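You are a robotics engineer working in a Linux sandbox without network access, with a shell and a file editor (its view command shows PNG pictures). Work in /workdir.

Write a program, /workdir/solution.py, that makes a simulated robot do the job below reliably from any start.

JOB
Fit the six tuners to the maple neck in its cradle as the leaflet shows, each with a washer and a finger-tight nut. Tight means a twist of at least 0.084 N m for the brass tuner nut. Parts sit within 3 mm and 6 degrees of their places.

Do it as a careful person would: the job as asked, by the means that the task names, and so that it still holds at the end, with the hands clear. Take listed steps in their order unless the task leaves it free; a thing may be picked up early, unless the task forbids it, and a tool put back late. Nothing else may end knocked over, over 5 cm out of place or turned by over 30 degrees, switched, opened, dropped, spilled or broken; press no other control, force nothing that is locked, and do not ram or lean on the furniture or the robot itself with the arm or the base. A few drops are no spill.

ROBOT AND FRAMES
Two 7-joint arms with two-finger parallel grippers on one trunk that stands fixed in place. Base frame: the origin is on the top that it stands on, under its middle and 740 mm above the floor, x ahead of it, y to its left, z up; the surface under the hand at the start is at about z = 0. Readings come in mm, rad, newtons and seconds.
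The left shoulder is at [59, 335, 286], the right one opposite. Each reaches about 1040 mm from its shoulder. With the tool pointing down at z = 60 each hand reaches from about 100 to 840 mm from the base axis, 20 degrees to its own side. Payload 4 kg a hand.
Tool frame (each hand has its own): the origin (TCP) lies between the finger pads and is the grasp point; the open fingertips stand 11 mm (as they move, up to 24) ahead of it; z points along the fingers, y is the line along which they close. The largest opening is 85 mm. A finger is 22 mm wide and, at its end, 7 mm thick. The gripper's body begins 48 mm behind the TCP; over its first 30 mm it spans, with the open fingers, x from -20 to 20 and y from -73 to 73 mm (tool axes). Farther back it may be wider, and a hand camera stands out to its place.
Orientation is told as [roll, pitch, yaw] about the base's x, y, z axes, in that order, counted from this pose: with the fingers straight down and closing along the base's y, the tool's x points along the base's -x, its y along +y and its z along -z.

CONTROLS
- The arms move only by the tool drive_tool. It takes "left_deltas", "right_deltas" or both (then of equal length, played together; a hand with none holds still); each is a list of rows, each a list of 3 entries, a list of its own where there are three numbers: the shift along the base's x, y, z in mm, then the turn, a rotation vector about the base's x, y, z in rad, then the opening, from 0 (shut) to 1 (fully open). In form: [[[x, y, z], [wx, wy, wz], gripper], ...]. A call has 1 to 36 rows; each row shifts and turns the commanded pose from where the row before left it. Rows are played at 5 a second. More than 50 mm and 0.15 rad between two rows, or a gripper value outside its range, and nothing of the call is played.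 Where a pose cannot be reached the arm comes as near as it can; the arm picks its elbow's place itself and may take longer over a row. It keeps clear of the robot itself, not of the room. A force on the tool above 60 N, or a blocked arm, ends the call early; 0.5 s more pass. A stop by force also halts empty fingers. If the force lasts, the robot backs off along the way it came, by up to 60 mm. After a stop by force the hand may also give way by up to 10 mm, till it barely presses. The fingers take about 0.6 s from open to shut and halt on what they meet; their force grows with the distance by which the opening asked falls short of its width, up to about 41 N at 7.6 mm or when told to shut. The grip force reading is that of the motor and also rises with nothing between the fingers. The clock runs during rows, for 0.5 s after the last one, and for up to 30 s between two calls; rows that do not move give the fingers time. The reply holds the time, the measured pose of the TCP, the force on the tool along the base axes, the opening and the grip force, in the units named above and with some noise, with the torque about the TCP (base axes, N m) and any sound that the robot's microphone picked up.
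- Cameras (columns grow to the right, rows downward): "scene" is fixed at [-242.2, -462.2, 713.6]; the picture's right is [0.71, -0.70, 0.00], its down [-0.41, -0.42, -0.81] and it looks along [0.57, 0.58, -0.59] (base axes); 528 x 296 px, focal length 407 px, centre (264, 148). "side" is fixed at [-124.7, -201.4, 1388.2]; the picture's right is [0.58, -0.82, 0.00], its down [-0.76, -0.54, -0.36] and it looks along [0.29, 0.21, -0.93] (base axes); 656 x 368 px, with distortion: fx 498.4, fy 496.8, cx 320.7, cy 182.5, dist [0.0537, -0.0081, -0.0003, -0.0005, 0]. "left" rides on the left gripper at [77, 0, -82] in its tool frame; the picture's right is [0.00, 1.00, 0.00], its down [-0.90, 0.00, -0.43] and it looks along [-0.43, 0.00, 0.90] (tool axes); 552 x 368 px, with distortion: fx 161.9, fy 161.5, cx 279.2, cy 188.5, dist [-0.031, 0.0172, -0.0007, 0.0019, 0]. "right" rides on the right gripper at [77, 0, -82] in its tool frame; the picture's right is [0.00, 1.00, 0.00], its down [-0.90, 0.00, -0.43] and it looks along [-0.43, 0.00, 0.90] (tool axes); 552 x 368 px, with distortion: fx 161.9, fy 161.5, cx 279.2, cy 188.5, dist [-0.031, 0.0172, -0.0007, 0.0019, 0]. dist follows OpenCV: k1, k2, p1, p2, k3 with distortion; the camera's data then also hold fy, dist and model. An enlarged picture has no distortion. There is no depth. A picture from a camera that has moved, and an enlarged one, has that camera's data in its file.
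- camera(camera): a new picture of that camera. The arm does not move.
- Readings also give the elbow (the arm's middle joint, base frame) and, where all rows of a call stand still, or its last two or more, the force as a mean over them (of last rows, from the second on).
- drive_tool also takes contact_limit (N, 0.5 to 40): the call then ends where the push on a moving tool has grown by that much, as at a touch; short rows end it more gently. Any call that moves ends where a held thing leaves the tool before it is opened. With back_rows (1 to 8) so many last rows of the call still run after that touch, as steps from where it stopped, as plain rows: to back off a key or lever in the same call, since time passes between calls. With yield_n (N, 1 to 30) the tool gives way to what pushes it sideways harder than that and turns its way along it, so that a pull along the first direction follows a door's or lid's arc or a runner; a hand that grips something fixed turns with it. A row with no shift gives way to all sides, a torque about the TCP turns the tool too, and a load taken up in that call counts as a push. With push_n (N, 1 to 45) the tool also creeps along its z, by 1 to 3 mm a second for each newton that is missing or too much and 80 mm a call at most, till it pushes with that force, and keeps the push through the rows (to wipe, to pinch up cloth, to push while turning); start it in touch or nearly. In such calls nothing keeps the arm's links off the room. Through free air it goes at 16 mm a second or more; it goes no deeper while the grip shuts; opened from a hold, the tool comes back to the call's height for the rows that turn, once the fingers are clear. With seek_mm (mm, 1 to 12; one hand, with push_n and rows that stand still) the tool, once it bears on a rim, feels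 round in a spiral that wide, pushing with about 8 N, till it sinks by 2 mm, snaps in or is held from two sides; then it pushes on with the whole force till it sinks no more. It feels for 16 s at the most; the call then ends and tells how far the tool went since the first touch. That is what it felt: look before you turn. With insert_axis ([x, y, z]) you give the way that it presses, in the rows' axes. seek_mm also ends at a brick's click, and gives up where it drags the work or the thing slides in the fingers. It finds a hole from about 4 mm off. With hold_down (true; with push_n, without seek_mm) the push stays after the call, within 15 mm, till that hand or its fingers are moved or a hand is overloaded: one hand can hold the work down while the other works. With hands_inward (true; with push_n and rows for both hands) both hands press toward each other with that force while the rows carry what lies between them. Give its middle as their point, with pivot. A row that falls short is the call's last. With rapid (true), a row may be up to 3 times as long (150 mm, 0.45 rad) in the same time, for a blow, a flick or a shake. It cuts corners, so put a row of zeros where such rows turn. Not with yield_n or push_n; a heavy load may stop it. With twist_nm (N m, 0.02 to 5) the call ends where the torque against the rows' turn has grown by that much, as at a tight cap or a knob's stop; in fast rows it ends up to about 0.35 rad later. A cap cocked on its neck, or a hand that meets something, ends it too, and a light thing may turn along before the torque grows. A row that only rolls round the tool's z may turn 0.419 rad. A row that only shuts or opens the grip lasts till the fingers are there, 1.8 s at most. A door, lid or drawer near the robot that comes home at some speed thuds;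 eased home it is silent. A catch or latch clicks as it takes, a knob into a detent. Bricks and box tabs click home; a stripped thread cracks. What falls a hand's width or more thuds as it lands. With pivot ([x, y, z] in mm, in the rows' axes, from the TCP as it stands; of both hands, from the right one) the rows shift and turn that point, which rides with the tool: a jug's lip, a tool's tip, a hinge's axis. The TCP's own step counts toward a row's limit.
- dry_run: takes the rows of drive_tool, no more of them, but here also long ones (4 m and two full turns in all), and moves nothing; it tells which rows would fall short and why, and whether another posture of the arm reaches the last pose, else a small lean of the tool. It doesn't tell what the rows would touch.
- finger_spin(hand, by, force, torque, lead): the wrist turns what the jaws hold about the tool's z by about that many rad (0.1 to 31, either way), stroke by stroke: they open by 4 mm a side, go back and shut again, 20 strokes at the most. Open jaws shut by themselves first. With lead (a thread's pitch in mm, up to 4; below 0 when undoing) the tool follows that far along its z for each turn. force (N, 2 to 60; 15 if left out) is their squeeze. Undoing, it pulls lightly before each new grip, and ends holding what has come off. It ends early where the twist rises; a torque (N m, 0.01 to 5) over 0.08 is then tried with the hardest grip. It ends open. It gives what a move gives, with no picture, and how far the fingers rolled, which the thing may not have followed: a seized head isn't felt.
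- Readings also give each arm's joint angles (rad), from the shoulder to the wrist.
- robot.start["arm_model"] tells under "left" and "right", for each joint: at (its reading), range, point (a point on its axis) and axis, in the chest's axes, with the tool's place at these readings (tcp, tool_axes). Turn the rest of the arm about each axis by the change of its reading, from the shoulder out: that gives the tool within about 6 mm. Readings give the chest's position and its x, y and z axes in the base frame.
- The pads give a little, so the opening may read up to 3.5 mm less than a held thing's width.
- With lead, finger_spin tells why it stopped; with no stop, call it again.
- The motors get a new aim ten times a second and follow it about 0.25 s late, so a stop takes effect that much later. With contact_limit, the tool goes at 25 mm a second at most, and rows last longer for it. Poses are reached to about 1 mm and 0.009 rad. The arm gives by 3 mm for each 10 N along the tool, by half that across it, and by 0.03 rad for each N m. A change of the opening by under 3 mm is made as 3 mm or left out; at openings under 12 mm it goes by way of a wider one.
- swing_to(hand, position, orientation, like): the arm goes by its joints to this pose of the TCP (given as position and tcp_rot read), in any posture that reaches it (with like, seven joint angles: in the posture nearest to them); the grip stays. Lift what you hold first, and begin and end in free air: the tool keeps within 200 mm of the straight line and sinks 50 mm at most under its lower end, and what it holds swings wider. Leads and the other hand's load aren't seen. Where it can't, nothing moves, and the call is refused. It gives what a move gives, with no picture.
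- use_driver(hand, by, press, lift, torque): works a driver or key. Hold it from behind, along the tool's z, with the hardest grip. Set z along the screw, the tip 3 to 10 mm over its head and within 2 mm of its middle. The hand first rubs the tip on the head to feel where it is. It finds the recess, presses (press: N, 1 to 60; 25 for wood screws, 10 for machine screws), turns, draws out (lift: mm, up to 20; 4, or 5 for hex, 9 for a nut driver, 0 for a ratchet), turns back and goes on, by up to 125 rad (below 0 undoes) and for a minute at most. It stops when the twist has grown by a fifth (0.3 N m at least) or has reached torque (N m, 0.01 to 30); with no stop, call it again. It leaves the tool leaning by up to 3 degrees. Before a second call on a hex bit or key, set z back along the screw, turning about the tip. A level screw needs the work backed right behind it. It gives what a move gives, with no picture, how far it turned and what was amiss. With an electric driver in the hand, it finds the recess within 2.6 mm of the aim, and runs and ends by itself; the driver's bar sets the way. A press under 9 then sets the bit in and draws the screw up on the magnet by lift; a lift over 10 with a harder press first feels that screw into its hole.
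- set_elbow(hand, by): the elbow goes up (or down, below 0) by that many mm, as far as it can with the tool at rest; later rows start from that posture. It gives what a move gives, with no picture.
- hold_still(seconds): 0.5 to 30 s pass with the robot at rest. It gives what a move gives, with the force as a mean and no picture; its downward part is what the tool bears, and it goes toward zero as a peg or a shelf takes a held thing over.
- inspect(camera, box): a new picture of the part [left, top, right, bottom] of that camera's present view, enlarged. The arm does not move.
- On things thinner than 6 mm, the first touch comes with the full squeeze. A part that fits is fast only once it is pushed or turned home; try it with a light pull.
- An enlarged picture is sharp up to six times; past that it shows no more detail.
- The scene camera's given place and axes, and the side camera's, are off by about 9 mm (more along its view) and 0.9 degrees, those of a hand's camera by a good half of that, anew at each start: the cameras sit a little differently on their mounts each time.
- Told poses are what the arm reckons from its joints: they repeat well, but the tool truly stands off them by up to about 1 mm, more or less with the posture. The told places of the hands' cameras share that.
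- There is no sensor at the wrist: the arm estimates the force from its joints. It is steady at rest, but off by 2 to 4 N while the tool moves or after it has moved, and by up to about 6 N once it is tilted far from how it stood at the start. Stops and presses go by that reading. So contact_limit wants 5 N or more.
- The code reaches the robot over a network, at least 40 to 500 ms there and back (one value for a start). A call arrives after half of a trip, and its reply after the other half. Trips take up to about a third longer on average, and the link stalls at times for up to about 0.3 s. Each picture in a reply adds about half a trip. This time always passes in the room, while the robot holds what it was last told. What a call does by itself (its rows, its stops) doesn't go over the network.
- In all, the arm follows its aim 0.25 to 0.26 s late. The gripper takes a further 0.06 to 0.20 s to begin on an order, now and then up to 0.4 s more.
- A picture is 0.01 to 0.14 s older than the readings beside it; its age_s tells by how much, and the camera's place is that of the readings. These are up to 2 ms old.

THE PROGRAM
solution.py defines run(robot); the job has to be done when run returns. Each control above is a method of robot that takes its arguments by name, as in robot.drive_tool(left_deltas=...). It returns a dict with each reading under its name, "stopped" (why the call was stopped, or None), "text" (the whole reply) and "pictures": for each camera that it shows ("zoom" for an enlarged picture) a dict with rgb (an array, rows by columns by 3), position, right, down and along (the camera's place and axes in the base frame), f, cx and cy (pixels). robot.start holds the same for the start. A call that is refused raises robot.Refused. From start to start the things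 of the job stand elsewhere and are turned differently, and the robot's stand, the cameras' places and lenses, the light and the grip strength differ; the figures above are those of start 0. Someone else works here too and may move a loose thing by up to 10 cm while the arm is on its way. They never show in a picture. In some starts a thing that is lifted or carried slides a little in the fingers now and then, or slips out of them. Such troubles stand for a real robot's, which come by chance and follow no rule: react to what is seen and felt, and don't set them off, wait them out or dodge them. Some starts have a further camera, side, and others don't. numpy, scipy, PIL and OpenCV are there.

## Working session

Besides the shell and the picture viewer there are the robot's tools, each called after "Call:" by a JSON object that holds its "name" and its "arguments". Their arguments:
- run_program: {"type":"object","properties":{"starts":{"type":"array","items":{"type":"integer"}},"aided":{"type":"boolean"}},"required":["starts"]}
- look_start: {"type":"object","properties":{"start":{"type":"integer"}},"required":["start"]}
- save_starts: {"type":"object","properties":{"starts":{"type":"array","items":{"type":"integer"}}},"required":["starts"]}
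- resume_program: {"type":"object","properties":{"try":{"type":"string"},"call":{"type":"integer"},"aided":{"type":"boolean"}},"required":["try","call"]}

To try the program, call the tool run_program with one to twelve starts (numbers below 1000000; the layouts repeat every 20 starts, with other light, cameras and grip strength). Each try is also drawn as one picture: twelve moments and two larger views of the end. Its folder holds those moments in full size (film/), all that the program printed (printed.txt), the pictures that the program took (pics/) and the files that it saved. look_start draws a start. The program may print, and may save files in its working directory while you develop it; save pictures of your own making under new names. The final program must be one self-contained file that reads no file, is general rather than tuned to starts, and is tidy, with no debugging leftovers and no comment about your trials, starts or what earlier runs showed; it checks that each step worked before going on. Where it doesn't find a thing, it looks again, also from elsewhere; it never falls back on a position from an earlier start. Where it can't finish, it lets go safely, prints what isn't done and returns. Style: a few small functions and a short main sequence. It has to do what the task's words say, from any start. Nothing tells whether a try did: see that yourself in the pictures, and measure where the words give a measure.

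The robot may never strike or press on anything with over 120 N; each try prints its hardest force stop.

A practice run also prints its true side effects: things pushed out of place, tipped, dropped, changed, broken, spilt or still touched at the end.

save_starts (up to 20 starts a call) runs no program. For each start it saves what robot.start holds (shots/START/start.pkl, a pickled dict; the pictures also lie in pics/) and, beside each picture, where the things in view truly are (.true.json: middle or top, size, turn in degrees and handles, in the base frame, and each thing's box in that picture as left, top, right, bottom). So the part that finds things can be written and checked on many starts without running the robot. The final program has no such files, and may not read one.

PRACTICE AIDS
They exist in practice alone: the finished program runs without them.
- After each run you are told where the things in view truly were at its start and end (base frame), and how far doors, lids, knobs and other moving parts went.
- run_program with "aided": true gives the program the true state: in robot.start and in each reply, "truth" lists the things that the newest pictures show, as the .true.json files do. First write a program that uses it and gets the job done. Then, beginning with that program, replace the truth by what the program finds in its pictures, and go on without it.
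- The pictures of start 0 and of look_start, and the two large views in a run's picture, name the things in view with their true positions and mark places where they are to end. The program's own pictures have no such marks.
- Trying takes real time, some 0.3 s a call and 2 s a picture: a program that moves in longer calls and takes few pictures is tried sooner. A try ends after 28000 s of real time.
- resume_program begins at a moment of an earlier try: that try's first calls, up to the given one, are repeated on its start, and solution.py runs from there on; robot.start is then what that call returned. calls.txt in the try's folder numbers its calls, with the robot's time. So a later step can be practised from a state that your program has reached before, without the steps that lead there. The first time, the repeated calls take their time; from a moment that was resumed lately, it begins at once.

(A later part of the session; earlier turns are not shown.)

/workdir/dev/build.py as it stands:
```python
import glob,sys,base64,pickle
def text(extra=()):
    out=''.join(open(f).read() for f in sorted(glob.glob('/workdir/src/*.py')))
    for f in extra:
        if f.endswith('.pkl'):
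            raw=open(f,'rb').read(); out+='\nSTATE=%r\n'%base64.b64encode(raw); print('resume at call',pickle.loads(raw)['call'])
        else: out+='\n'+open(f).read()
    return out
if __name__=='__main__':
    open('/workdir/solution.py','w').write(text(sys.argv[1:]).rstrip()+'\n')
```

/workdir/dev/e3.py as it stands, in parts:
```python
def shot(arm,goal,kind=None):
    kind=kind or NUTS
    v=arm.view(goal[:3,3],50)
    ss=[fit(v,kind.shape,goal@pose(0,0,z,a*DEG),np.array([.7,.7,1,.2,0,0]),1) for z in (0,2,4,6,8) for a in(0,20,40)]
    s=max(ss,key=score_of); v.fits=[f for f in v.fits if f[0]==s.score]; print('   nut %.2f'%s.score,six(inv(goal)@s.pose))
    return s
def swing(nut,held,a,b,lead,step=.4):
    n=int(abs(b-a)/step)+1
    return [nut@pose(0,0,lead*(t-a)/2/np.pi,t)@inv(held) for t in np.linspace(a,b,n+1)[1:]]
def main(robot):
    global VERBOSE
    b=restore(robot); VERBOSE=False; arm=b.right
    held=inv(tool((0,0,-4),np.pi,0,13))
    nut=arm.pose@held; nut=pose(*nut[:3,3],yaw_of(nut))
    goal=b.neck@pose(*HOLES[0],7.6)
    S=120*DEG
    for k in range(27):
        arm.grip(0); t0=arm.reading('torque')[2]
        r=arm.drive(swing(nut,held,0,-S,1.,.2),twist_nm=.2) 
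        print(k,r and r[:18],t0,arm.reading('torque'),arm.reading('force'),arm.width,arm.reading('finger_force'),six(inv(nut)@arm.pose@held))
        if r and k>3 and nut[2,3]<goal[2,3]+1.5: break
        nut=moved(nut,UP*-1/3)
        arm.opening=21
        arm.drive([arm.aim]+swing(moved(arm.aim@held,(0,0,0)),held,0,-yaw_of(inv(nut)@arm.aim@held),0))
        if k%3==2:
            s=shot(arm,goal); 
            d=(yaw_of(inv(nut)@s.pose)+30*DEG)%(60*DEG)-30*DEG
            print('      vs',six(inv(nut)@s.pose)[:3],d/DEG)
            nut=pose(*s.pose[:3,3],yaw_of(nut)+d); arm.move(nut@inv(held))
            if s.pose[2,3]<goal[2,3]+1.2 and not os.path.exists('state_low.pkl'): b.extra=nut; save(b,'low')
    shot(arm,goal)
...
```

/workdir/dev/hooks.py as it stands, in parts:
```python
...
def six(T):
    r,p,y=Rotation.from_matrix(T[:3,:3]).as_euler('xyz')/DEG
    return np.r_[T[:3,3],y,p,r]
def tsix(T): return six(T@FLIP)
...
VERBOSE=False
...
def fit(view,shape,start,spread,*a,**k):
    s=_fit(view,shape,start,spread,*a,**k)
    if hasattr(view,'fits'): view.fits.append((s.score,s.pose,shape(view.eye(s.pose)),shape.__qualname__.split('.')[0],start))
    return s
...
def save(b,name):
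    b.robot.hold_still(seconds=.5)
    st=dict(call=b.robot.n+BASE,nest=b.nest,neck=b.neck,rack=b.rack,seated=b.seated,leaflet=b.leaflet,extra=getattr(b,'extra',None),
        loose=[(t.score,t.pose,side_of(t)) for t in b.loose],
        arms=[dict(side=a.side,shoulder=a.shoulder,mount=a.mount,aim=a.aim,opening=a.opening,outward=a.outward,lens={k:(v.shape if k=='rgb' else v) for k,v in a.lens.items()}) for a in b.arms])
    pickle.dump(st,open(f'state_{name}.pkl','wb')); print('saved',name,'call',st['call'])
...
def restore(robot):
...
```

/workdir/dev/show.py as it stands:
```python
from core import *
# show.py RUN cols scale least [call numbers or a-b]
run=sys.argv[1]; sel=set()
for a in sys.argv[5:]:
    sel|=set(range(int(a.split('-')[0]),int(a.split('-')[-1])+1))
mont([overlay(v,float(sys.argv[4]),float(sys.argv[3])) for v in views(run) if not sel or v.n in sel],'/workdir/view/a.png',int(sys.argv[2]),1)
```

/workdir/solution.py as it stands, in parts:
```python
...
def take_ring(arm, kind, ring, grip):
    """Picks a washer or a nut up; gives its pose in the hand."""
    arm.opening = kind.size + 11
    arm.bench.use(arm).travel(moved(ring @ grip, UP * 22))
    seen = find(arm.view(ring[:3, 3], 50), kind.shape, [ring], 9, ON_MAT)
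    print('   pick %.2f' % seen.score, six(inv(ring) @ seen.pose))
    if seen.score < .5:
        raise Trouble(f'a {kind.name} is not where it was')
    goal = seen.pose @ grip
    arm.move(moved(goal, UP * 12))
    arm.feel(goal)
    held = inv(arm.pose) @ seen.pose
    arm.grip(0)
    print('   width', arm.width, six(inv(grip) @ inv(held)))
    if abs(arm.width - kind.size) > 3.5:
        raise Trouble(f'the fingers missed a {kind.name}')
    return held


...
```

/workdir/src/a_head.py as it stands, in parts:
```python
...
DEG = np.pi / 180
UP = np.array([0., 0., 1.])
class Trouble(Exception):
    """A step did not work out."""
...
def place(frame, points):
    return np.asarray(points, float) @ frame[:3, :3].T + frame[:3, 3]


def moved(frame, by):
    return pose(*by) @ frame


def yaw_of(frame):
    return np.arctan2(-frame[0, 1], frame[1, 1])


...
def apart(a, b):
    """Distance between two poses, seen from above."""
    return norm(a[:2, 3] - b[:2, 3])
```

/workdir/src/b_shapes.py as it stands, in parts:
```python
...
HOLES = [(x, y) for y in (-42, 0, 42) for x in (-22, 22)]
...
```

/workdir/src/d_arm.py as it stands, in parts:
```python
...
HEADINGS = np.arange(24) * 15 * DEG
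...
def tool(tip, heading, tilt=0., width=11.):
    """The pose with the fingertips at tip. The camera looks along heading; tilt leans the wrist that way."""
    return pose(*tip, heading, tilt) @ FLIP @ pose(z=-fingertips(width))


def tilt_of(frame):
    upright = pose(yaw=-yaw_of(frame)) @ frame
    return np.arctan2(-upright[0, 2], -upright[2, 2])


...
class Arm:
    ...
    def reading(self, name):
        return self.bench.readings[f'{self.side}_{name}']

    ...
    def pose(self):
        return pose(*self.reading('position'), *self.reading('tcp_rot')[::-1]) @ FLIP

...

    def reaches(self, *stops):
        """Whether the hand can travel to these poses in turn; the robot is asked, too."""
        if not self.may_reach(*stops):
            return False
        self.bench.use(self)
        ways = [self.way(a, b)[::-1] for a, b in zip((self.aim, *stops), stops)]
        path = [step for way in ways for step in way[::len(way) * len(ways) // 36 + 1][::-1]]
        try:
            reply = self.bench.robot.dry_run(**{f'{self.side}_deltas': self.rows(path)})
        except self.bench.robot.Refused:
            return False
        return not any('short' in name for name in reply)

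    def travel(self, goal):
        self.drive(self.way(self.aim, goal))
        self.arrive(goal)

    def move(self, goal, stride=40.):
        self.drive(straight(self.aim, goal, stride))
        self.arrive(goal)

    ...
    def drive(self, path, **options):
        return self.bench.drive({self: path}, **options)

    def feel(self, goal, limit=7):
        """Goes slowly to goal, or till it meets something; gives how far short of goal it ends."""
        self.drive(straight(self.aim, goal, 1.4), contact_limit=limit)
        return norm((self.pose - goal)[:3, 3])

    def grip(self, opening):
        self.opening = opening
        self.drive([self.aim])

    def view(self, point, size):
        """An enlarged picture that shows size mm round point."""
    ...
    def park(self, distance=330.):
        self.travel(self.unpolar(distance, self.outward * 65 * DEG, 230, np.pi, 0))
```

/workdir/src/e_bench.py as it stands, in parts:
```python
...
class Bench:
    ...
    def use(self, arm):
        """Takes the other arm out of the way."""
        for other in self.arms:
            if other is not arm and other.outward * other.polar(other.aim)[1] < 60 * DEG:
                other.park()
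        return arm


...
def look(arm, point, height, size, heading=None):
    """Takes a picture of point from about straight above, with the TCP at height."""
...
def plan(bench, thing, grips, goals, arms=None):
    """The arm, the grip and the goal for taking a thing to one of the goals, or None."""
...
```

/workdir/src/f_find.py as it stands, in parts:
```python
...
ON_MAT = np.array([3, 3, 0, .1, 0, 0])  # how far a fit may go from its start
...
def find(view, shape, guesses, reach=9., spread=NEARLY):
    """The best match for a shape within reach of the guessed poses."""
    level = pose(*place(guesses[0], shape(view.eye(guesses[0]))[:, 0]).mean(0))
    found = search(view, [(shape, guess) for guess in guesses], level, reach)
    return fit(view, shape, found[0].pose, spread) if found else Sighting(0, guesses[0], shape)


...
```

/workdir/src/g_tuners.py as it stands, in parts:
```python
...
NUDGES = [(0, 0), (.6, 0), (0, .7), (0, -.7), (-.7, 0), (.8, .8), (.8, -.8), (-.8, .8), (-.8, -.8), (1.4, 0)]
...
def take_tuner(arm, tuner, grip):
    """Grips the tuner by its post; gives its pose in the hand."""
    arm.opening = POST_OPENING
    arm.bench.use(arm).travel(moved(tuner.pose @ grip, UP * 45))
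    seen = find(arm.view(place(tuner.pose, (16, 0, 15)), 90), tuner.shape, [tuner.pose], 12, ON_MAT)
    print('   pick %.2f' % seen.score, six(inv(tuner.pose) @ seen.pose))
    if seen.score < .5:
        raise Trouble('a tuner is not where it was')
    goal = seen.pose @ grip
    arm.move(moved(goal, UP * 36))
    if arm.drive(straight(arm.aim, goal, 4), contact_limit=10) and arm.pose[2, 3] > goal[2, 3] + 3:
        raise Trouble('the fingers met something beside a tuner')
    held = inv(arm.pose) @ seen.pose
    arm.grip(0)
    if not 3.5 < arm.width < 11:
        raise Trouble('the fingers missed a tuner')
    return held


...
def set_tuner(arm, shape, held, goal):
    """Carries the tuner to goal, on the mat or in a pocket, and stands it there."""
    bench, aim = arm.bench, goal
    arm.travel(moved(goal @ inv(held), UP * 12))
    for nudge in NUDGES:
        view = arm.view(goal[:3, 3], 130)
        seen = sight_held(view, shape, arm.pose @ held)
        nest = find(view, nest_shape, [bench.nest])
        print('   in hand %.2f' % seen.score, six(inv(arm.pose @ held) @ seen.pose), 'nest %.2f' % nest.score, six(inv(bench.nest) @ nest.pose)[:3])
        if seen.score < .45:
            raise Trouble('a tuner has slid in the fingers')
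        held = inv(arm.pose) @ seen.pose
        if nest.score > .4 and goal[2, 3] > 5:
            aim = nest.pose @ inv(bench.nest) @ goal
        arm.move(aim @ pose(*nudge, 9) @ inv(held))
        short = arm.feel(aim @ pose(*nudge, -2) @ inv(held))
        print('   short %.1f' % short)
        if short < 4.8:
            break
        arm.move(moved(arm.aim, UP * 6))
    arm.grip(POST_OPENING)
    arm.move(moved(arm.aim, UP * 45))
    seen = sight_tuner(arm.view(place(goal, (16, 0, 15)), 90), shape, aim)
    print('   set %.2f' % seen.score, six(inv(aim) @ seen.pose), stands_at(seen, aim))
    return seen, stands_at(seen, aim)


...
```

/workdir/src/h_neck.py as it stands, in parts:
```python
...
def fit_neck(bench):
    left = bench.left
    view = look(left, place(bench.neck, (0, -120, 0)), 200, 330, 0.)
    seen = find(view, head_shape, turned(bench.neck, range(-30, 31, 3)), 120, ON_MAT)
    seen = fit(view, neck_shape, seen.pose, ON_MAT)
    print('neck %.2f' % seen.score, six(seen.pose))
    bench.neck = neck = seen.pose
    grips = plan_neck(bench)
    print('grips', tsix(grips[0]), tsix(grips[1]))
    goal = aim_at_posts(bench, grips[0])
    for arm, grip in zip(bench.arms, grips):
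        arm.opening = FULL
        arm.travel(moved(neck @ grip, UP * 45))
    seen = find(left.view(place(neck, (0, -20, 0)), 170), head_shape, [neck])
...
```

View /workdir/view/a.png

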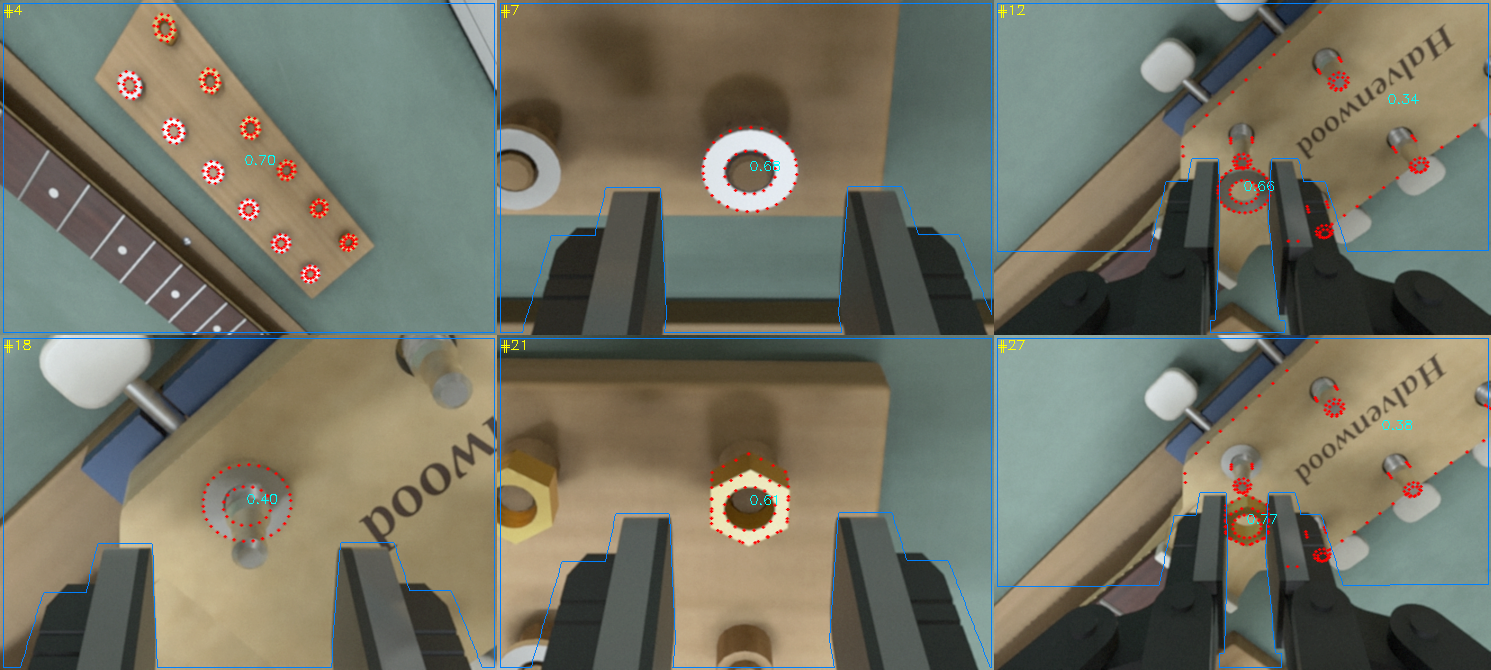

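```bash
cd /workdir && cat > dev/calls.py <<'E'
import pickle,sys,numpy as np
np.set_printoptions(precision=2,suppress=True,linewidth=200)
C=pickle.load(open(f'/workdir/runs/{sys.argv[1]}/calls.pkl','rb')); h=sys.argv[2]
a,b=map(int,sys.argv[3].split('-'))
for i,(n,k,r) in enumerate(C,1):
    if a<=i<=b and n not in('inspect','dry_run'):
        d=k.get(h+'_deltas')
        s=(len(d),np.sum([x[0] for x in d],0),np.sum([x[1] for x in d],0),round(d[-1][2]*85,1)) if d else ()
        print(i,n[:5],*s,*[f'{a}={b}' for a,b in k.items() if 'deltas' not in a],'|t',r['t'],*r[h+'_position'],'yaw',r[h+'_tcp_rot'][2],'F',*r[h+'_force'],'Tz',r[h+'_torque'][2],'w',r[h+'_gripper_width'],r[h+'_finger_force'],(r['stopped'] or '')[:60])
E
grep -v '^#' runs/018_start3/printed.txt | head -16 | cut -c1-150; python3 dev/calls.py 018_start3 right 52-85 | cut -c1-220
```

```text
0 None 0.17 [0.1, 0.03, 0.09] [2.5, 0.7, -1.0] 12.9 24.2 [   0.12    0.12   -0.4  -119.81   -0.11   -0.11]
1 None 0.22 [-0.1, -0.13, 0.04] [3.0, -0.1, 0.6] 12.9 23.3 [   0.04   -0.42    0.43 -120.32    0.11   -0.29]
2 None 0.09 [-0.03, 0.03, 0.2] [3.3, -0.2, 0.4] 12.9 23.9 [  -0.16   -0.59    0.07 -120.21   -0.11   -0.11]
   nut 0.62 [-0.85  0.09  6.85 14.89  0.    0.  ]
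      vs [ 0.74 -0.17  0.39] 0.3625185487248443
3 None 0.1 [-0.15, -0.18, 0.14] [3.0, 0.0, 1.2] 12.9 23.9 [  -0.99   -0.57    0.91 -120.57    0.     -0.23]
4 None 0.15 [0.07, 0.04, 0.11] [3.0, -1.6, 4.4] 5.9 21.7 [  -1.73   -1.14    2.94 -120.06    0.23   -0.23]
5 None 0.06 [-0.05, -0.1, 0.17] [3.5, -2.1, 4.4] 5.9 22.3 [  -1.66   -1.28    3.38 -120.17    0.11   -0.4 ]
   nut 0.61 [-0.   -0.79  5.73 13.24  0.    0.  ]
      vs [-1.22  0.02 -0.13] -1.6488826892552437
6 None 0.09 [0.2, 0.0, 0.17] [0.0, 0.4, 0.4] 12.9 23.4 [   0.06    0.56   -0.35 -120.01   -0.11    0.29]
7 None 0.18 [0.14, -0.09, 0.2] [0.2, 0.9, -0.1] 12.9 23.5 [  -0.17    0.38   -0.32 -120.3     0.23    0.23]
8 None 0.16 [0.0, 0.1, 0.12] [1.2, 0.3, 1.4] 12.9 24.1 [  -0.02    0.22   -0.59 -120.13    0.17    0.29]
   nut 0.59 [-0.22 -0.72  4.97 13.57  0.    0.  ]
      vs [0.2  0.11 0.25] 0.3330922464885206
9 None 0.09 [0.03, -0.14, 0.07] [0.1, 1.8, 0.1] 12.9 23.6 [  -0.55   -0.15    0.4  -120.06    0.11    0.4 ]
52 drive 7 [0. 0. 0.] [ 0.   -0.    2.09] 21.0 |t 578.3 234.8 205.1 71.0 yaw -0.801 F 1.8 0.8 1.2 Tz 0.13 w 21.1 0.0 
53 drive 1 [0. 0. 0.] [0. 0. 0.] 0.0 |t 579.4 234.8 205.1 70.0 yaw -0.801 F 2.1 1.0 2.0 Tz 0.16 w 12.9 23.9 
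54 drive 11 [ 0.    0.   -0.33] [ 0.    0.   -2.09] 0.0 twist_nm=0.2 |t 582.3 235.3 205.0 69.8 yaw -2.896 F 1.3 -0.7 0.3 Tz 0.07 w 12.9 24.1 
55 drive 7 [0. 0. 0.] [ 0.   -0.    2.09] 21.0 |t 585.6 234.9 205.1 70.4 yaw -0.799 F -0.2 1.4 0.2 Tz 0.08 w 21.1 0.1 
57 drive 1 [-0.09  0.16  0.16] [ 0.   -0.    0.01] 21.0 |t 586.9 234.9 205.2 70.4 yaw -0.791 F 0.0 1.1 0.1 Tz 0.11 w 21.1 0.1 
58 drive 1 [0. 0. 0.] [0. 0. 0.] 0.0 |t 588.0 234.9 205.1 70.4 yaw -0.791 F -0.2 0.9 0.1 Tz 0.1 w 12.9 23.8 
59 drive 11 [ 0.    0.   -0.33] [-0.    0.   -2.09] 0.0 twist_nm=0.2 |t 591.6 235.2 205.0 70.1 yaw -2.885 F 0.5 -0.5 0.9 Tz 0.1 w 12.9 24.0 
60 drive 7 [0. 0. 0.] [ 0.   -0.    2.09] 21.0 |t 594.9 234.5 205.0 71.6 yaw -0.782 F 0.8 0.5 0.6 Tz 0.08 w 21.1 0.2 
61 drive 1 [0. 0. 0.] [0. 0. 0.] 0.0 |t 596.0 234.7 205.2 73.3 yaw -0.789 F -0.6 1.3 3.7 Tz 0.02 w 5.5 22.5 
62 drive 11 [ 0.    0.   -0.33] [-0.    0.   -2.09] 0.0 twist_nm=0.2 |t 599.6 235.4 204.9 72.7 yaw -2.885 F 2.7 1.1 4.2 Tz 0.16 w 5.9 22.6 
63 drive 7 [0. 0. 0.] [ 0.   -0.    2.09] 21.0 |t 603.1 234.7 205.2 71.4 yaw -0.784 F 0.8 1.4 0.8 Tz -0.01 w 20.7 0.1 
64 drive 1 [0. 0. 0.] [0. 0. 0.] 0.0 |t 604.3 234.8 205.5 73.4 yaw -0.785 F 1.0 1.3 4.7 Tz -0.01 w 5.5 22.6 
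65 drive 11 [ 0.    0.   -0.33] [-0.    0.   -2.09] 0.0 twist_nm=0.2 |t 607.5 235.6 205.5 72.6 yaw -2.506 F 0.3 1.5 0.4 Tz 0.11 w 5.9 22.3 stopped in row 10 (right hand): the torque grew by the amoun
66 drive 6 [0. 0. 0.] [ 0.   -0.    1.71] 21.0 |t 611.1 235.9 205.2 71.5 yaw -0.792 F 0.3 -0.3 -0.5 Tz 0.14 w 20.7 0.1 
68 drive 1 [-1.26 -0.11 -2.39] [-0.   -0.    0.05] 21.0 |t 612.4 234.9 205.5 69.3 yaw -0.745 F 0.3 0.1 1.4 Tz 0.18 w 20.7 0.1 
69 drive 1 [0. 0. 0.] [0. 0. 0.] 0.0 |t 613.9 234.8 205.5 69.3 yaw -0.747 F 0.2 -0.3 1.4 Tz 0.2 w 13.3 24.0 
70 drive 11 [ 0.    0.   -0.33] [ 0.   -0.   -2.09] 0.0 twist_nm=0.2 |t 617.5 234.9 205.3 69.0 yaw -2.838 F 0.8 0.8 0.0 Tz 0.12 w 12.9 23.6 
71 drive 7 [0. 0. 0.] [ 0.   -0.    2.09] 21.0 |t 621.5 234.5 205.1 69.3 yaw -0.742 F -0.2 1.1 0.8 Tz 0.0 w 21.1 0.1 
72 drive 1 [0. 0. 0.] [0. 0. 0.] 0.0 |t 622.5 234.5 205.1 69.2 yaw -0.742 F 0.2 1.5 0.9 Tz -0.01 w 12.9 23.8 
73 drive 11 [ 0.    0.   -0.33] [ 0.   -0.   -2.09] 0.0 twist_nm=0.2 |t 626.7 234.6 204.7 68.8 yaw -2.84 F 2.8 -0.7 0.5 Tz 0.05 w 12.9 23.0 
74 drive 7 [0. 0. 0.] [ 0.   -0.    2.09] 21.0 |t 630.0 234.6 205.1 69.1 yaw -0.743 F 0.5 0.7 0.3 Tz 0.1 w 21.1 0.0 
75 drive 1 [0. 0. 0.] [0. 0. 0.] 0.0 |t 631.3 234.6 205.4 69.7 yaw -0.742 F 0.3 0.8 0.4 Tz 0.03 w 12.9 24.5 
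76 drive 11 [ 0.    0.   -0.33] [ 0.   -0.   -2.09] 0.0 twist_nm=0.2 |t 634.6 235.6 205.4 71.8 yaw -2.838 F 2.0 -1.6 3.4 Tz -0.05 w 5.9 22.6 
77 drive 7 [0. 0. 0.] [ 0.   -0.    2.09] 21.0 |t 637.9 234.7 205.2 69.7 yaw -0.738 F 0.6 0.2 -0.3 Tz 0.09 w 20.7 0.1 
79 drive 1 [ 0.12 -0.09 -0.47] [ 0.    0.   -0.08] 21.0 |t 639.2 234.9 205.6 68.7 yaw -0.824 F 0.8 1.0 -0.6 Tz 0.11 w 20.7 0.1 
80 drive 1 [0. 0. 0.] [0. 0. 0.] 0.0 |t 640.3 234.9 205.6 68.9 yaw -0.822 F 0.8 0.7 -0.2 Tz 0.12 w 13.3 23.6 
81 drive 11 [ 0.    0.   -0.33] [ 0.   -0.   -2.09] 0.0 twist_nm=0.2 |t 643.2 235.2 205.3 68.5 yaw -2.925 F 3.0 0.4 0.8 Tz 0.02 w 13.3 23.7 
82 drive 7 [0. 0. 0.] [-0.   -0.    2.09] 21.0 |t 646.4 234.8 205.4 68.9 yaw -0.819 F 0.8 0.8 -0.9 Tz -0.02 w 21.1 0.0 
83 drive 1 [0. 0. 0.] [0. 0. 0.] 0.0 |t 647.7 234.8 205.4 68.8 yaw -0.828 F 0.6 0.4 -0.6 Tz -0.05 w 12.9 24.1 
84 drive 11 [ 0.    0.   -0.33] [ 0.    0.   -2.09] 0.0 twist_nm=0.2 |t 650.2 234.9 205.2 68.6 yaw -1.706 F 0.5 1.8 1.1 Tz 0.07 w 12.9 23.6 stopped in row 6 (right hand): the torque grew by the amount
```

```bash
cd /workdir && ls runs/018_start3 | head; python3 - <<'E'
import pickle
C=pickle.load(open('runs/018_start3/calls.pkl','rb'))
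for i,(n,k,r) in enumerate(C,1):
    if n=='inspect':
        t=r.get('truth'); 
        t=t['things'] if isinstance(t,dict) else t
        print(i,[ {a:b for a,b in x.items() if a not in('box','name')} for x in t if 'nut' in x['name'] and x['centre'][2]>30])
print(C[-2][2]['text'][:300])
E
```

```text
calls.pkl
calls.txt
film
film.png
pics
printed.txt
solution.py
views.pkl
10 []
21 []
33 []
44 []
56 []
67 []
78 []
85 []
t: 650.2
left_position: [198.7, 629.3, 229.5]
left_tcp_rot: [-0.003, 0.0, -2.007]
left_force: [0.9, -1.8, 0.9]
left_torque: [0.33, 0.24, -0.04]
left_gripper_width: 84.6
left_finger_force: 0.0
left_joint angles: [-0.735, 0.147, 0.461, 1.983, -0.073, 1.028, 0.096]
left_elbow: [104.0, 378.1, 702.1]
rig
```

```bash
cd /workdir && python3 - <<'E'
import pickle
C=pickle.load(open('runs/018_start3/calls.pkl','rb'))
for i,(n,k,r) in enumerate(C,1):
    if n=='inspect' and i in(10,85):
        t=r.get('truth'); print(i,str(t)[:700])
E
cd dev; python3 show.py 018_start3 4 0.8 .1
```

```text
10 [{'name': 'fretted maple neck', 'centre': [257.0, 18.0, 40.0], 'size': [619.0, 78.0, 30.0], 'yaw': -90.0, 'tilt': 0, 'foot_top_z': [25.0, 55.0]}, {'name': 'bass side tuner', 'centre': [296.0, 202.0, 36.0], 'size': [26.0, 53.0, 44.0], 'yaw': -90.0, 'tilt': 0, 'foot_top_z': [14.0, 59.0]}, {'name': 'tuner washer', 'centre': [346.0, 80.0, 21.0], 'size': [16.0, 16.0, 2.0], 'yaw': -90.0, 'tilt': 0, 'foot_top_z': [20.0, 22.0]}, {'name': 'bass side tuner', 'centre': [296.0, 243.0, 36.0], 'size': [26.0, 53.0, 44.0], 'yaw': -91.0, 'tilt': 0, 'foot_top_z': [14.0, 59.0]}, {'name': 'tuner washer', 'centre': [346.0, 40.0, 21.0], 'size': [16.0, 16.0, 2.0], 'yaw': -90.0, 'tilt': 0, 'foot_top_z': [20.0, 22.0
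85 [{'name': 'fretted maple neck', 'centre': [257.0, 18.0, 40.0], 'size': [619.0, 78.0, 30.0], 'yaw': -90.0, 'tilt': 0, 'foot_top_z': [25.0, 55.0]}, {'name': 'bass side tuner', 'centre': [296.0, 202.0, 36.0], 'size': [26.0, 53.0, 44.0], 'yaw': -90.0, 'tilt': 0, 'foot_top_z': [14.0, 59.0]}, {'name': 'tuner washer', 'centre': [346.0, 80.0, 21.0], 'size': [16.0, 16.0, 2.0], 'yaw': -90.0, 'tilt': 0, 'foot_top_z': [20.0, 22.0]}, {'name': 'bass side tuner', 'centre': [296.0, 243.0, 36.0], 'size': [26.0, 53.0, 44.0], 'yaw': -91.0, 'tilt': 0, 'foot_top_z': [14.0, 59.0]}, {'name': 'tuner washer', 'centre': [346.0, 40.0, 21.0], 'size': [16.0, 16.0, 2.0], 'yaw': -90.0, 'tilt': 0, 'foot_top_z': [20.0, 22.0
```

View /workdir/view/a.png

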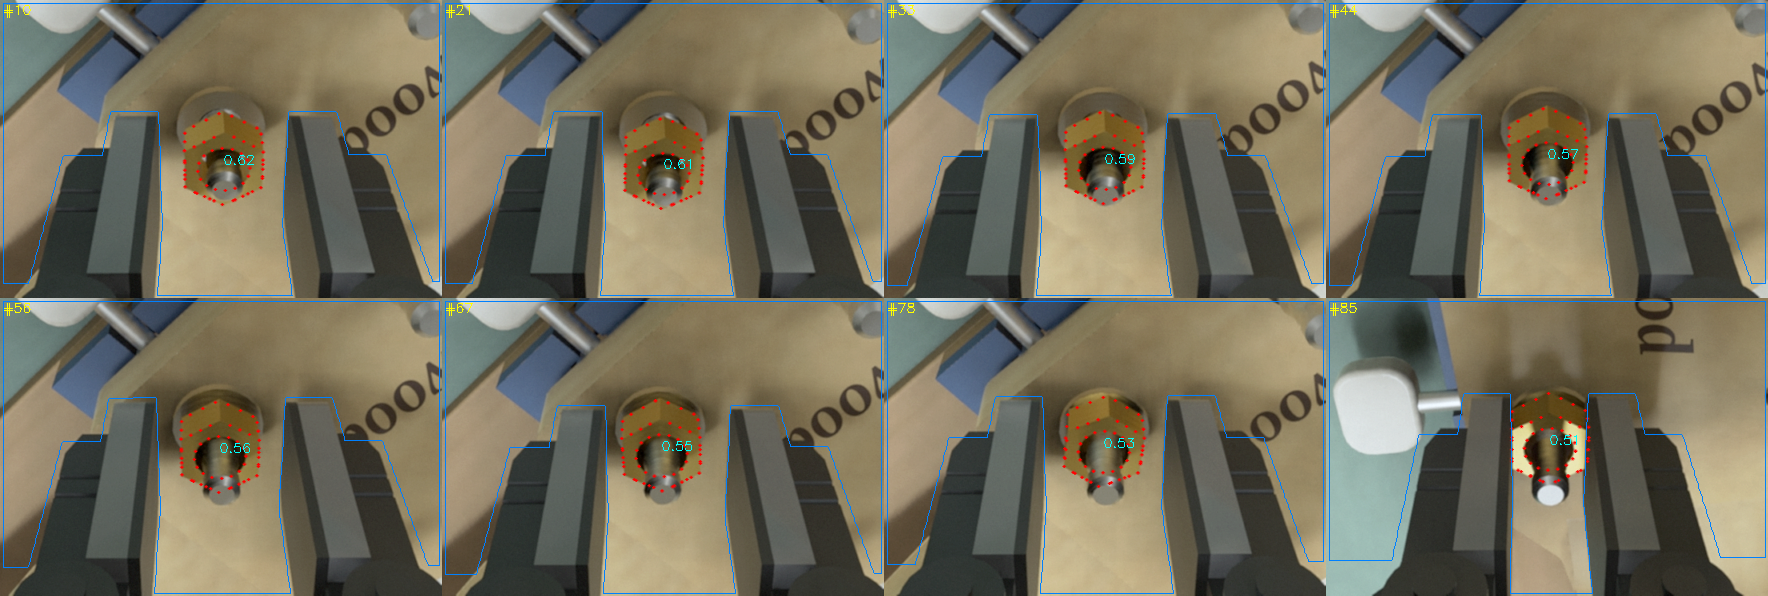

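```bash
cd /workdir && tail -2 runs/018_start3/calls.txt; python3 - <<'E'
s=open('dev/e3.py').read()
s=s[:s.index('def main')]+'''def main(robot):
    global VERBOSE
    b=restore(robot); arm=b.right; arm.aim=arm.pose
    goal=b.neck@pose(*HOLES[0],7.6)
    held=inv(tool((0,0,-5),np.pi,0,13))
    nut=arm.pose@held; nut=pose(*nut[:2,3],goal[2,3],yaw_of(nut)+60*DEG)
    arm.grip(21); arm.drive(swing(arm.aim@held,held,0,60*DEG,0)); arm.move(nut@inv(held)); s=shot(arm,goal)
    arm.grip(0)
    def tq():
        T=[]
        for i in range(3):
            b.readings=robot.hold_still(seconds=.5); T.append(arm.reading('torque')[2])
        return np.array(T)
    print('start',tq(),six(arm.pose@held))
    for k in range(16):
        arm.drive(swing(arm.aim@held,held,0,-(.06 if k<8 else .15),0))
        print(k,'%.2f'%arm.reading('torque')[2],tq(),arm.width,arm.reading('finger_force'),'%.1f %.1f'%(yaw_of(inv(nut)@arm.aim@held)/DEG,yaw_of(inv(nut)@arm.pose@held)/DEG),'%.1f'%arm.pose[2,3])
    arm.grip(21); print('open',tq()); shot(arm,goal)
    arm.move(moved(arm.aim,UP*30)); arm.view(goal[:3,3],100)
'''
open('dev/e4.py','w').write(s)
E
python3 dev/build.py dev/hooks.py runs/017_start3/state_nut.pkl dev/e4.py
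```

```text
295 650.2 s drive_tool
296 650.4 s inspect
resume at call 211
```

Call:
{"name": "resume_program", "arguments": {"try": "018_start3", "call": 296, "aided": true}}

```text
start 3: the program ran to its end; ended at 738 s after 79 calls; force stops 0; side effects: none; picture: runs/019_start3/film.png
truly, at the start (base frame, mm): fretted maple neck middle [467.0, 45.0, 15.0], turned -88.0 degrees; bass side tuner middle [156.0, 302.0, 22.0], turned -153.0 degrees; tuner washer middle [346.0, 80.0, 21.0], turned -90.0 degrees; bass side tuner middle [260.0, 443.0, 22.0], turned 57.0 degrees; tuner washer middle [346.0, 40.0, 21.0], turned -90.0 degrees; bass side tuner middle [148.0, 583.0, 22.0], turned 91.0 degrees; tuner washer middle [346.0, 0.0, 21.0], turned -90.0 degrees; treble side tuner middle [374.0, 438.0, 22.0], turned -14.0 degrees; tuner washer middle [346.0, -40.0, 21.0], turned -90.0 degrees; treble side tuner middle [358.0, 190.0, 22.0], turned -47.0 degrees; tuner washer middle [346.0, -80.0, 21.0], turned -90.0 degrees; treble side tuner middle [300.0, 546.0, 22.0], turned 172.0 degrees; tuner washer middle [346.0, -120.0, 21.0], turned -90.0 degrees; brass tuner nut middle [388.0, 80.0, 23.0], turned -90.0 degrees; brass tuner nut middle [388.0, 40.0, 23.0], turned -90.0 degrees; brass tuner nut middle [388.0, 0.0, 23.0], turned -90.0 degrees
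truly, at the end (base frame, mm): fretted maple neck middle [257.0, 18.0, 40.0], turned -90.0 degrees; bass side tuner middle [296.0, 202.0, 36.0], turned -90.0 degrees; tuner washer middle [346.0, 80.0, 21.0], turned -90.0 degrees; bass side tuner middle [296.0, 243.0, 36.0], turned -91.0 degrees; tuner washer middle [346.0, 40.0, 21.0], turned -90.0 degrees; bass side tuner middle [296.0, 285.0, 36.0], turned -90.0 degrees; tuner washer middle [346.0, 0.0, 21.0], turned -90.0 degrees; treble side tuner middle [217.0, 244.0, 36.0], turned -90.0 degrees; tuner washer middle [346.0, -40.0, 21.0], turned -90.0 degrees; treble side tuner middle [217.0, 202.0, 36.0], turned -93.0 degrees; tuner washer middle [346.0, -80.0, 21.0], turned -90.0 degrees; treble side tuner middle [217.0, 285.0, 36.0], turned -90.0 degrees; tuner washer middle [235.0, 205.0, 40.0], turned 49.0 degrees; brass tuner nut middle [388.0, 80.0, 23.0], turned -90.0 degrees; brass tuner nut middle [388.0, 40.0, 23.0], turned -90.0 degrees; brass tuner nut middle [388.0, 0.0, 23.0], turned -90.0 degrees
   nut 0.57 [-0.5  -0.15  0.93 21.25  0.    0.  ]
start [0.11 0.13 0.14] [235.07 205.02  47.41 142.07  -0.11   0.  ]
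0 0.15 [0.16 0.14 0.17] 12.9 24.2 -3.4 -3.1 66.4
1 0.17 [0.15 0.15 0.16] 12.9 23.7 -6.9 -6.7 66.4
2 0.19 [0.16 0.17 0.17] 12.9 23.4 -10.3 -10.3 66.4
3 0.21 [0.22 0.22 0.19] 12.9 23.9 -13.8 -13.7 66.4
4 0.25 [0.21 0.22 0.22] 12.9 23.8 -17.2 -17.0 66.3
5 0.17 [0.15 0.13 0.12] 13.3 23.8 -20.6 -20.5 66.3
6 0.16 [0.13 0.12 0.11] 13.3 23.8 -24.1 -24.0 66.3
7 0.24 [0.13 0.13 0.12] 13.3 23.5 -27.5 -27.5 66.3
8 0.17 [0.08 0.08 0.07] 13.3 23.8 -36.1 -36.0 66.3
9 0.27 [0.17 0.17 0.16] 13.7 23.3 -44.7 -44.5 66.3
10 0.35 [0.22 0.22 0.2 ] 14.4 24.0 -53.3 -53.1 66.3
11 0.26 [0.24 0.23 0.22] 14.8 23.8 -61.9 -61.6 66.3
12 0.25 [0.21 0.19 0.18] 14.8 23.9 -70.5 -70.3 66.3
13 0.17 [0.17 0.17 0.16] 14.8 23.9 -79.1 -78.9 66.3
14 0.11 [0.11 0.13 0.13] 14.4 23.8 -87.7 -87.4 66.3
15 0.00 [-0.01 -0.01  0.  ] 13.7 23.6 -96.3 -96.1 66.3
open [0.06 0.05 0.04]
   nut 0.53 [ 0.55 -0.3   0.71 42.43  0.    0.  ]
real 50 calls 79
```

```bash
cd /workdir && cat > src/i_rings.py <<'E'


# ---------------------------------------------------------------- washers and nuts

Kind = namedtuple('Kind', 'name shape size peg seat release depth')
WASHERS = Kind('washer', washer_shape, 16., (-21, 0), 1.6, 5.4, 4.5)  # heights are those of the top face
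NUTS = Kind('nut', nut_shape, 13., (21, 4.4), 7.6, 14., 5.5)
POST_TOP = 19.5  # above the headstock's face
TILTS = np.array([0, 5, -5, 10, -10, 15, -15, 20, -20]) * DEG
IN_FINGERS = np.array([2, 1, .3, .03, .01, .003])
ON_POST = np.array([.5, .5, 1, .2, 0, 0])


def pegs(bench, kind):
    x, z = kind.peg
    return [bench.rack @ pose(x, y, z) for y in range(-100, 101, 40)]


def foot_of(neck, hole):
    """The place where a post leaves the headstock."""
    return pose(*place(neck, (*hole, 0)))


def sight_posts(bench, view):
    """The neck as this picture shows it."""
    seen = find(view, posts_shape, [bench.neck], 4)
    print('   neck %.2f' % seen.score, six(inv(bench.neck) @ seen.pose)[:3])
    return seen.pose if seen.score > .25 else bench.neck


def sight_on_post(arm, kind, hole):
    """A look at the washer or nut on a post."""
    view = arm.view(place(arm.bench.neck, (*hole, 8)), 90)
    foot = foot_of(sight_posts(arm.bench, view), hole)
    heights, turns = ((0, 2.5, 5, 7.5), (0, 20, 40)) if kind is NUTS else ((0, 4, 8), (0,))
    seen = max((fit(view, kind.shape, foot @ pose(0, 0, kind.seat + z, turn * DEG), ON_POST, 1)
                for z in heights for turn in turns), key=score_of)
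    print('   %s on post %.2f' % (kind.name, seen.score), six(inv(foot @ pose(z=kind.seat)) @ seen.pose)[:4])
    return seen, seen.pose[2, 3] - foot[2, 3] - kind.seat


def take_ring(arm, kind, ring, grip):
    """Picks a washer or a nut up; gives its pose in the hand."""
    arm.opening = kind.size + 11
    arm.bench.use(arm).travel(moved(ring @ grip, UP * 22))
    seen = find(arm.view(ring[:3, 3], 70), kind.shape, [ring], 9, ON_MAT)
    print('   pick %.2f' % seen.score, six(inv(ring) @ seen.pose)[:4])
    if seen.score < .45:
        raise Trouble(f'a {kind.name} is not where it was')
    goal = seen.pose @ grip
    arm.move(moved(goal, UP * 12))
    arm.feel(goal)
    held = inv(arm.pose) @ seen.pose
    arm.grip(0)
    print('   width', arm.width, six(inv(grip) @ inv(held))[:3])
    if abs(arm.width - kind.size) > 3.5:
        raise Trouble(f'the fingers missed a {kind.name}')
    return held


def put_ring(arm, kind, held, goal):
    """Lowers a held washer or nut over its post, down to goal, and lets go."""
    bench = arm.bench
    hover = POST_TOP + 13 + kind.seat - kind.release
    arm.travel(moved(goal @ inv(held), UP * hover))
    for nudge in NUDGES[:5]:
        view = arm.view(place(goal, (0, 0, 15)), 110)
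        seen = find(view, kind.shape, [arm.pose @ held], 6, IN_FINGERS)
        print('   in hand %.2f' % seen.score, six(inv(arm.pose @ held) @ seen.pose)[:3])
        if seen.score < .4:
            raise Trouble(f'a {kind.name} has slid in the fingers')
        held = inv(arm.pose) @ seen.pose
        aim = moved(goal, (sight_posts(bench, view) - bench.neck)[:3, 3]) @ pose(*nudge) @ inv(held)
        arm.move(moved(aim, UP * (hover - 10)))
        short = arm.feel(aim)
        print('   short %.1f' % short)
        if short < 4.5:
            arm.grip(kind.size + 8)
            arm.move(moved(arm.aim, UP * 25))
            return
        arm.move(moved(aim, UP * hover))
    raise Trouble(f'a {kind.name} does not go over its post')


def fit_ring(bench, kind, ring, hole):
    foot = foot_of(bench.neck, hole)
    grips = [tool((0, 0, -kind.depth), heading, tilt, kind.size) for heading in HEADINGS[::4] for tilt in TILTS]
    chosen = plan(bench, ring, grips, [foot @ pose(0, 0, kind.release, heading) for heading in HEADINGS])
    if not chosen:
        raise Trouble(f'a {kind.name} is out of reach')
    arm, grip, goal = chosen
    print(kind.name, hole, arm.side, tsix(grip)[3:5], six(goal)[:4])
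    put_ring(arm, kind, take_ring(arm, kind, ring, grip), goal)
    return sight_on_post(arm, kind, hole)


def fit_washers(bench):
    view = look(bench.left, bench.rack[:3, 3], 200, 260)
    bench.rack = find(view, rack_shape, [bench.rack], 9, ON_MAT).pose
    for ring, hole in zip(pegs(bench, WASHERS), HOLES):
        fit_ring(bench, WASHERS, ring, hole)


# ---------------------------------------------------------------- tightening

SIXTH = 60 * DEG
LOOSE_JAWS = NUTS.size + 8


def swing(hand, axis, turn, sink=0.):
    """A way on which the hand turns clockwise about an upright axis."""
    count = int(abs(turn) / (.41 if abs(tilt_of(hand)) < DEG else .14)) + 1
    return [axis @ pose(0, 0, -sink * share, -turn * share) @ inv(axis) @ hand
            for share in np.arange(1, count + 1) / count]


def plan_strokes(bench, seat):
    """The arm, its pose round the seated nut and the longest stroke that it can make from there."""
    for stroke in np.array([4, 3, 2, 1]) * SIXTH:
        for tilt, arm in itertools.product(TILTS, bench.arms):
            starts = [seat @ tool((0, 0, 4 * abs(np.sin(tilt)) - 4.8), h, tilt, NUTS.size) for h in HEADINGS[::4]]
            for start in starts:
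                way = [start] + swing(start, seat, stroke + .2)
                if not any(map(arm.strain, way)) and arm.reaches(start, then=way):
                    return arm, start, stroke
    raise Trouble('a nut is out of reach')


def run_down(arm, start, axis, stroke, turns):
    """Turns the nut, stroke by stroke, by so many turns or till it resists."""
    for _ in range(int(np.ceil(turns * 2 * np.pi / stroke))):
        arm.grip(0)
        stopped = arm.drive(swing(arm.aim, axis, stroke, stroke / 2 / np.pi + .3), twist_nm=.25)
        width = arm.width
        print('     stroke', width, arm.reading('torque')[2], stopped and stopped[:45], '%.1f' % (arm.pose - start)[2, 3])
        turned = (yaw_of(start) - yaw_of(arm.aim) + .5) % (2 * np.pi) - .5
        arm.opening = LOOSE_JAWS
        arm.drive([arm.aim] + swing(swing(start, axis, turned)[-1], axis, -turned))
        if stopped or width > NUTS.size + 1:
            return


def snug(arm, axis, stroke):
    """Turns the nut on in small steps. It is tight once its corners force the shut jaws apart."""
    arm.grip(0)
    narrowest, tight = arm.width, False
    for _ in range(round(stroke / (20 * DEG))):
        arm.drive(swing(arm.aim, axis, 20 * DEG), twist_nm=.6)
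        print('     snug', arm.width, arm.reading('torque')[2])
        narrowest = min(narrowest, arm.width)
        tight = arm.width > narrowest + 1
        if tight:
            break
    arm.grip(LOOSE_JAWS)
    return tight


def tighten(bench, hole, nut):
    for _ in range(8):
        seat = pose(*nut.pose[:2, 3], foot_of(bench.neck, hole)[2, 3] + NUTS.seat, yaw_of(nut.pose))
        arm, start, stroke = plan_strokes(bench, seat)
        print('  tighten', arm.side, tsix(start), stroke / DEG)
        arm.opening = LOOSE_JAWS
        bench.use(arm).travel(moved(start, UP * 25))
        nut, gap = sight_on_post(arm, NUTS, hole)
        axis = pose(*nut.pose[:2, 3], nut.pose[2, 3] - gap)
        start = axis @ pose(yaw=(yaw_of(nut.pose) - yaw_of(seat) + SIXTH / 2) % SIXTH - SIXTH / 2) @ inv(pose(*seat[:3, 3])) @ start
        arm.move(moved(start, UP * 18))
        arm.feel(start)
        tight = False
        if gap > 1.2:
            run_down(arm, start, axis, stroke, gap + .3)
        else:
            tight = snug(arm, axis, stroke)
        arm.move(moved(arm.aim, UP * 25))
        nut, gap = sight_on_post(arm, NUTS, hole)
        if tight:
            return
    raise Trouble('a nut does not get tight')


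def fit_nuts(bench):
    for ring, hole in zip(pegs(bench, NUTS), HOLES):
        tighten(bench, hole, fit_ring(bench, NUTS, ring, hole)[0])
E
python3 - <<'E'
s=open('/workdir/src/d_arm.py').read()
s=s.replace("def reaches(self, *stops):","def reaches(self, *stops, then=()):")
s=s.replace("""        ways = [self.way(a, b)[::-1] for a, b in zip((self.aim, *stops), stops)]
        path = [step for way in ways for step in way[::len(way) * len(ways) // 36 + 1][::-1]]
""","""        ways = [self.way(a, b) for a, b in zip((self.aim, *stops), stops)] + [then]
        path = [step for way in ways for step in way[::-(len(way) * len(ways) // 34 + 1)][::-1]]
""")
open('/workdir/src/d_arm.py','w').write(s)
E
cat > dev/e2.py <<'E'
def main(robot):
    b=restore(robot)
    for arm in b.arms: arm.park()
    fit_washers(b)
    save(b,'washers')
    fit_nuts(b)
    for arm in b.arms: arm.park()
    look(b.left,b.neck[:3,3],130,150)
E
python3 dev/build.py dev/hooks.py runs/013_start2/state_neck.pkl dev/e2.py
```

```text
resume at call 158
```

Call:
{"name": "resume_program", "arguments": {"try": "013_start2", "call": 158, "aided": true}}

```text
start 2: the program ran to its end; ended at 327 s after 15 calls; force stops 0; side effects: tn washer5 is still touched; picture: runs/020_start2/film.png
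truly, at the start (base frame, mm): fretted maple neck middle [371.0, 273.0, 15.0], turned -91.0 degrees; bass side tuner middle [125.0, 690.0, 22.0], turned -101.0 degrees; tuner washer middle [249.0, 440.0, 21.0], turned -93.0 degrees; bass side tuner middle [282.0, 821.0, 22.0], turned -79.0 degrees; tuner washer middle [247.0, 400.0, 21.0], turned -93.0 degrees; bass side tuner middle [272.0, 513.0, 22.0], turned 125.0 degrees; tuner washer middle [245.0, 360.0, 21.0], turned -93.0 degrees; treble side tuner middle [-38.0, 663.0, 22.0], turned -58.0 degrees; tuner washer middle [242.0, 320.0, 21.0], turned -93.0 degrees; treble side tuner middle [242.0, 673.0, 22.0], turned 22.0 degrees; tuner washer middle [240.0, 280.0, 21.0], turned -93.0 degrees; treble side tuner middle [167.0, 822.0, 22.0], turned 161.0 degrees; tuner washer middle [238.0, 240.0, 21.0], turned -93.0 degrees; brass tuner nut middle [291.0, 438.0, 23.0], turned -93.0 degrees; brass tuner nut middle [289.0, 398.0, 23.0], turned -93.0 degrees; brass tuner nut middle [287.0, 358.0, 23.0], turned -93.0 degrees
truly, at the end (base frame, mm): fretted maple neck middle [157.0, 318.0, 40.0], turned -90.0 degrees; bass side tuner middle [196.0, 585.0, 36.0], turned -89.0 degrees; tuner washer middle [249.0, 440.0, 21.0], turned -93.0 degrees; bass side tuner middle [196.0, 501.0, 36.0], turned -90.0 degrees; tuner washer middle [247.0, 400.0, 21.0], turned -93.0 degrees; bass side tuner middle [196.0, 543.0, 36.0], turned -90.0 degrees; tuner washer middle [245.0, 360.0, 21.0], turned -93.0 degrees; treble side tuner middle [117.0, 543.0, 36.0], turned -91.0 degrees; tuner washer middle [242.0, 320.0, 21.0], turned -93.0 degrees; treble side tuner middle [117.0, 585.0, 36.0], turned -91.0 degrees;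 tuner washer middle [240.0, 280.0, 21.0], turned -93.0 degrees; treble side tuner middle [117.0, 501.0, 36.0], turned -90.0 degrees; tuner washer middle [156.0, 491.0, 93.0], turned -62.0 degrees; brass tuner nut middle [291.0, 438.0, 23.0], turned -93.0 degrees; brass tuner nut middle [289.0, 398.0, 23.0], turned -93.0 degrees; brass tuner nut middle [287.0, 358.0, 23.0], turned -93.0 degrees
washer (-22, -42) left [180. -10.] [134.09 504.07  45.29  30.  ]
   pick 0.79 [-0.12  0.07  0.   -0.05]
   width 16.1 [ 0.66 -0.36 -0.24]
#15 drive_tool {'left_deltas': 11} t 326.9 ('l', [160.2, 492.7, 112.9], [0.0, -0.166, -2.655], 'F', [-1.3, -2.8, 1.2], 'T', [0.38, -0.22, -0.26], 'w', 16.1, 33.1) ['left hand out of reach, approached as far as the arm can: row 10 (row 10: joint 1 at its end (1 is at the shoulder); short by 24.0 mm and 0.052 rad)']
Traceback (most recent call last): | run | main | fit_washers | fit_ring | put_ring | travel | arrive | <run_path>.Trouble: the left hand did not get to its place
real 12 calls 15
```

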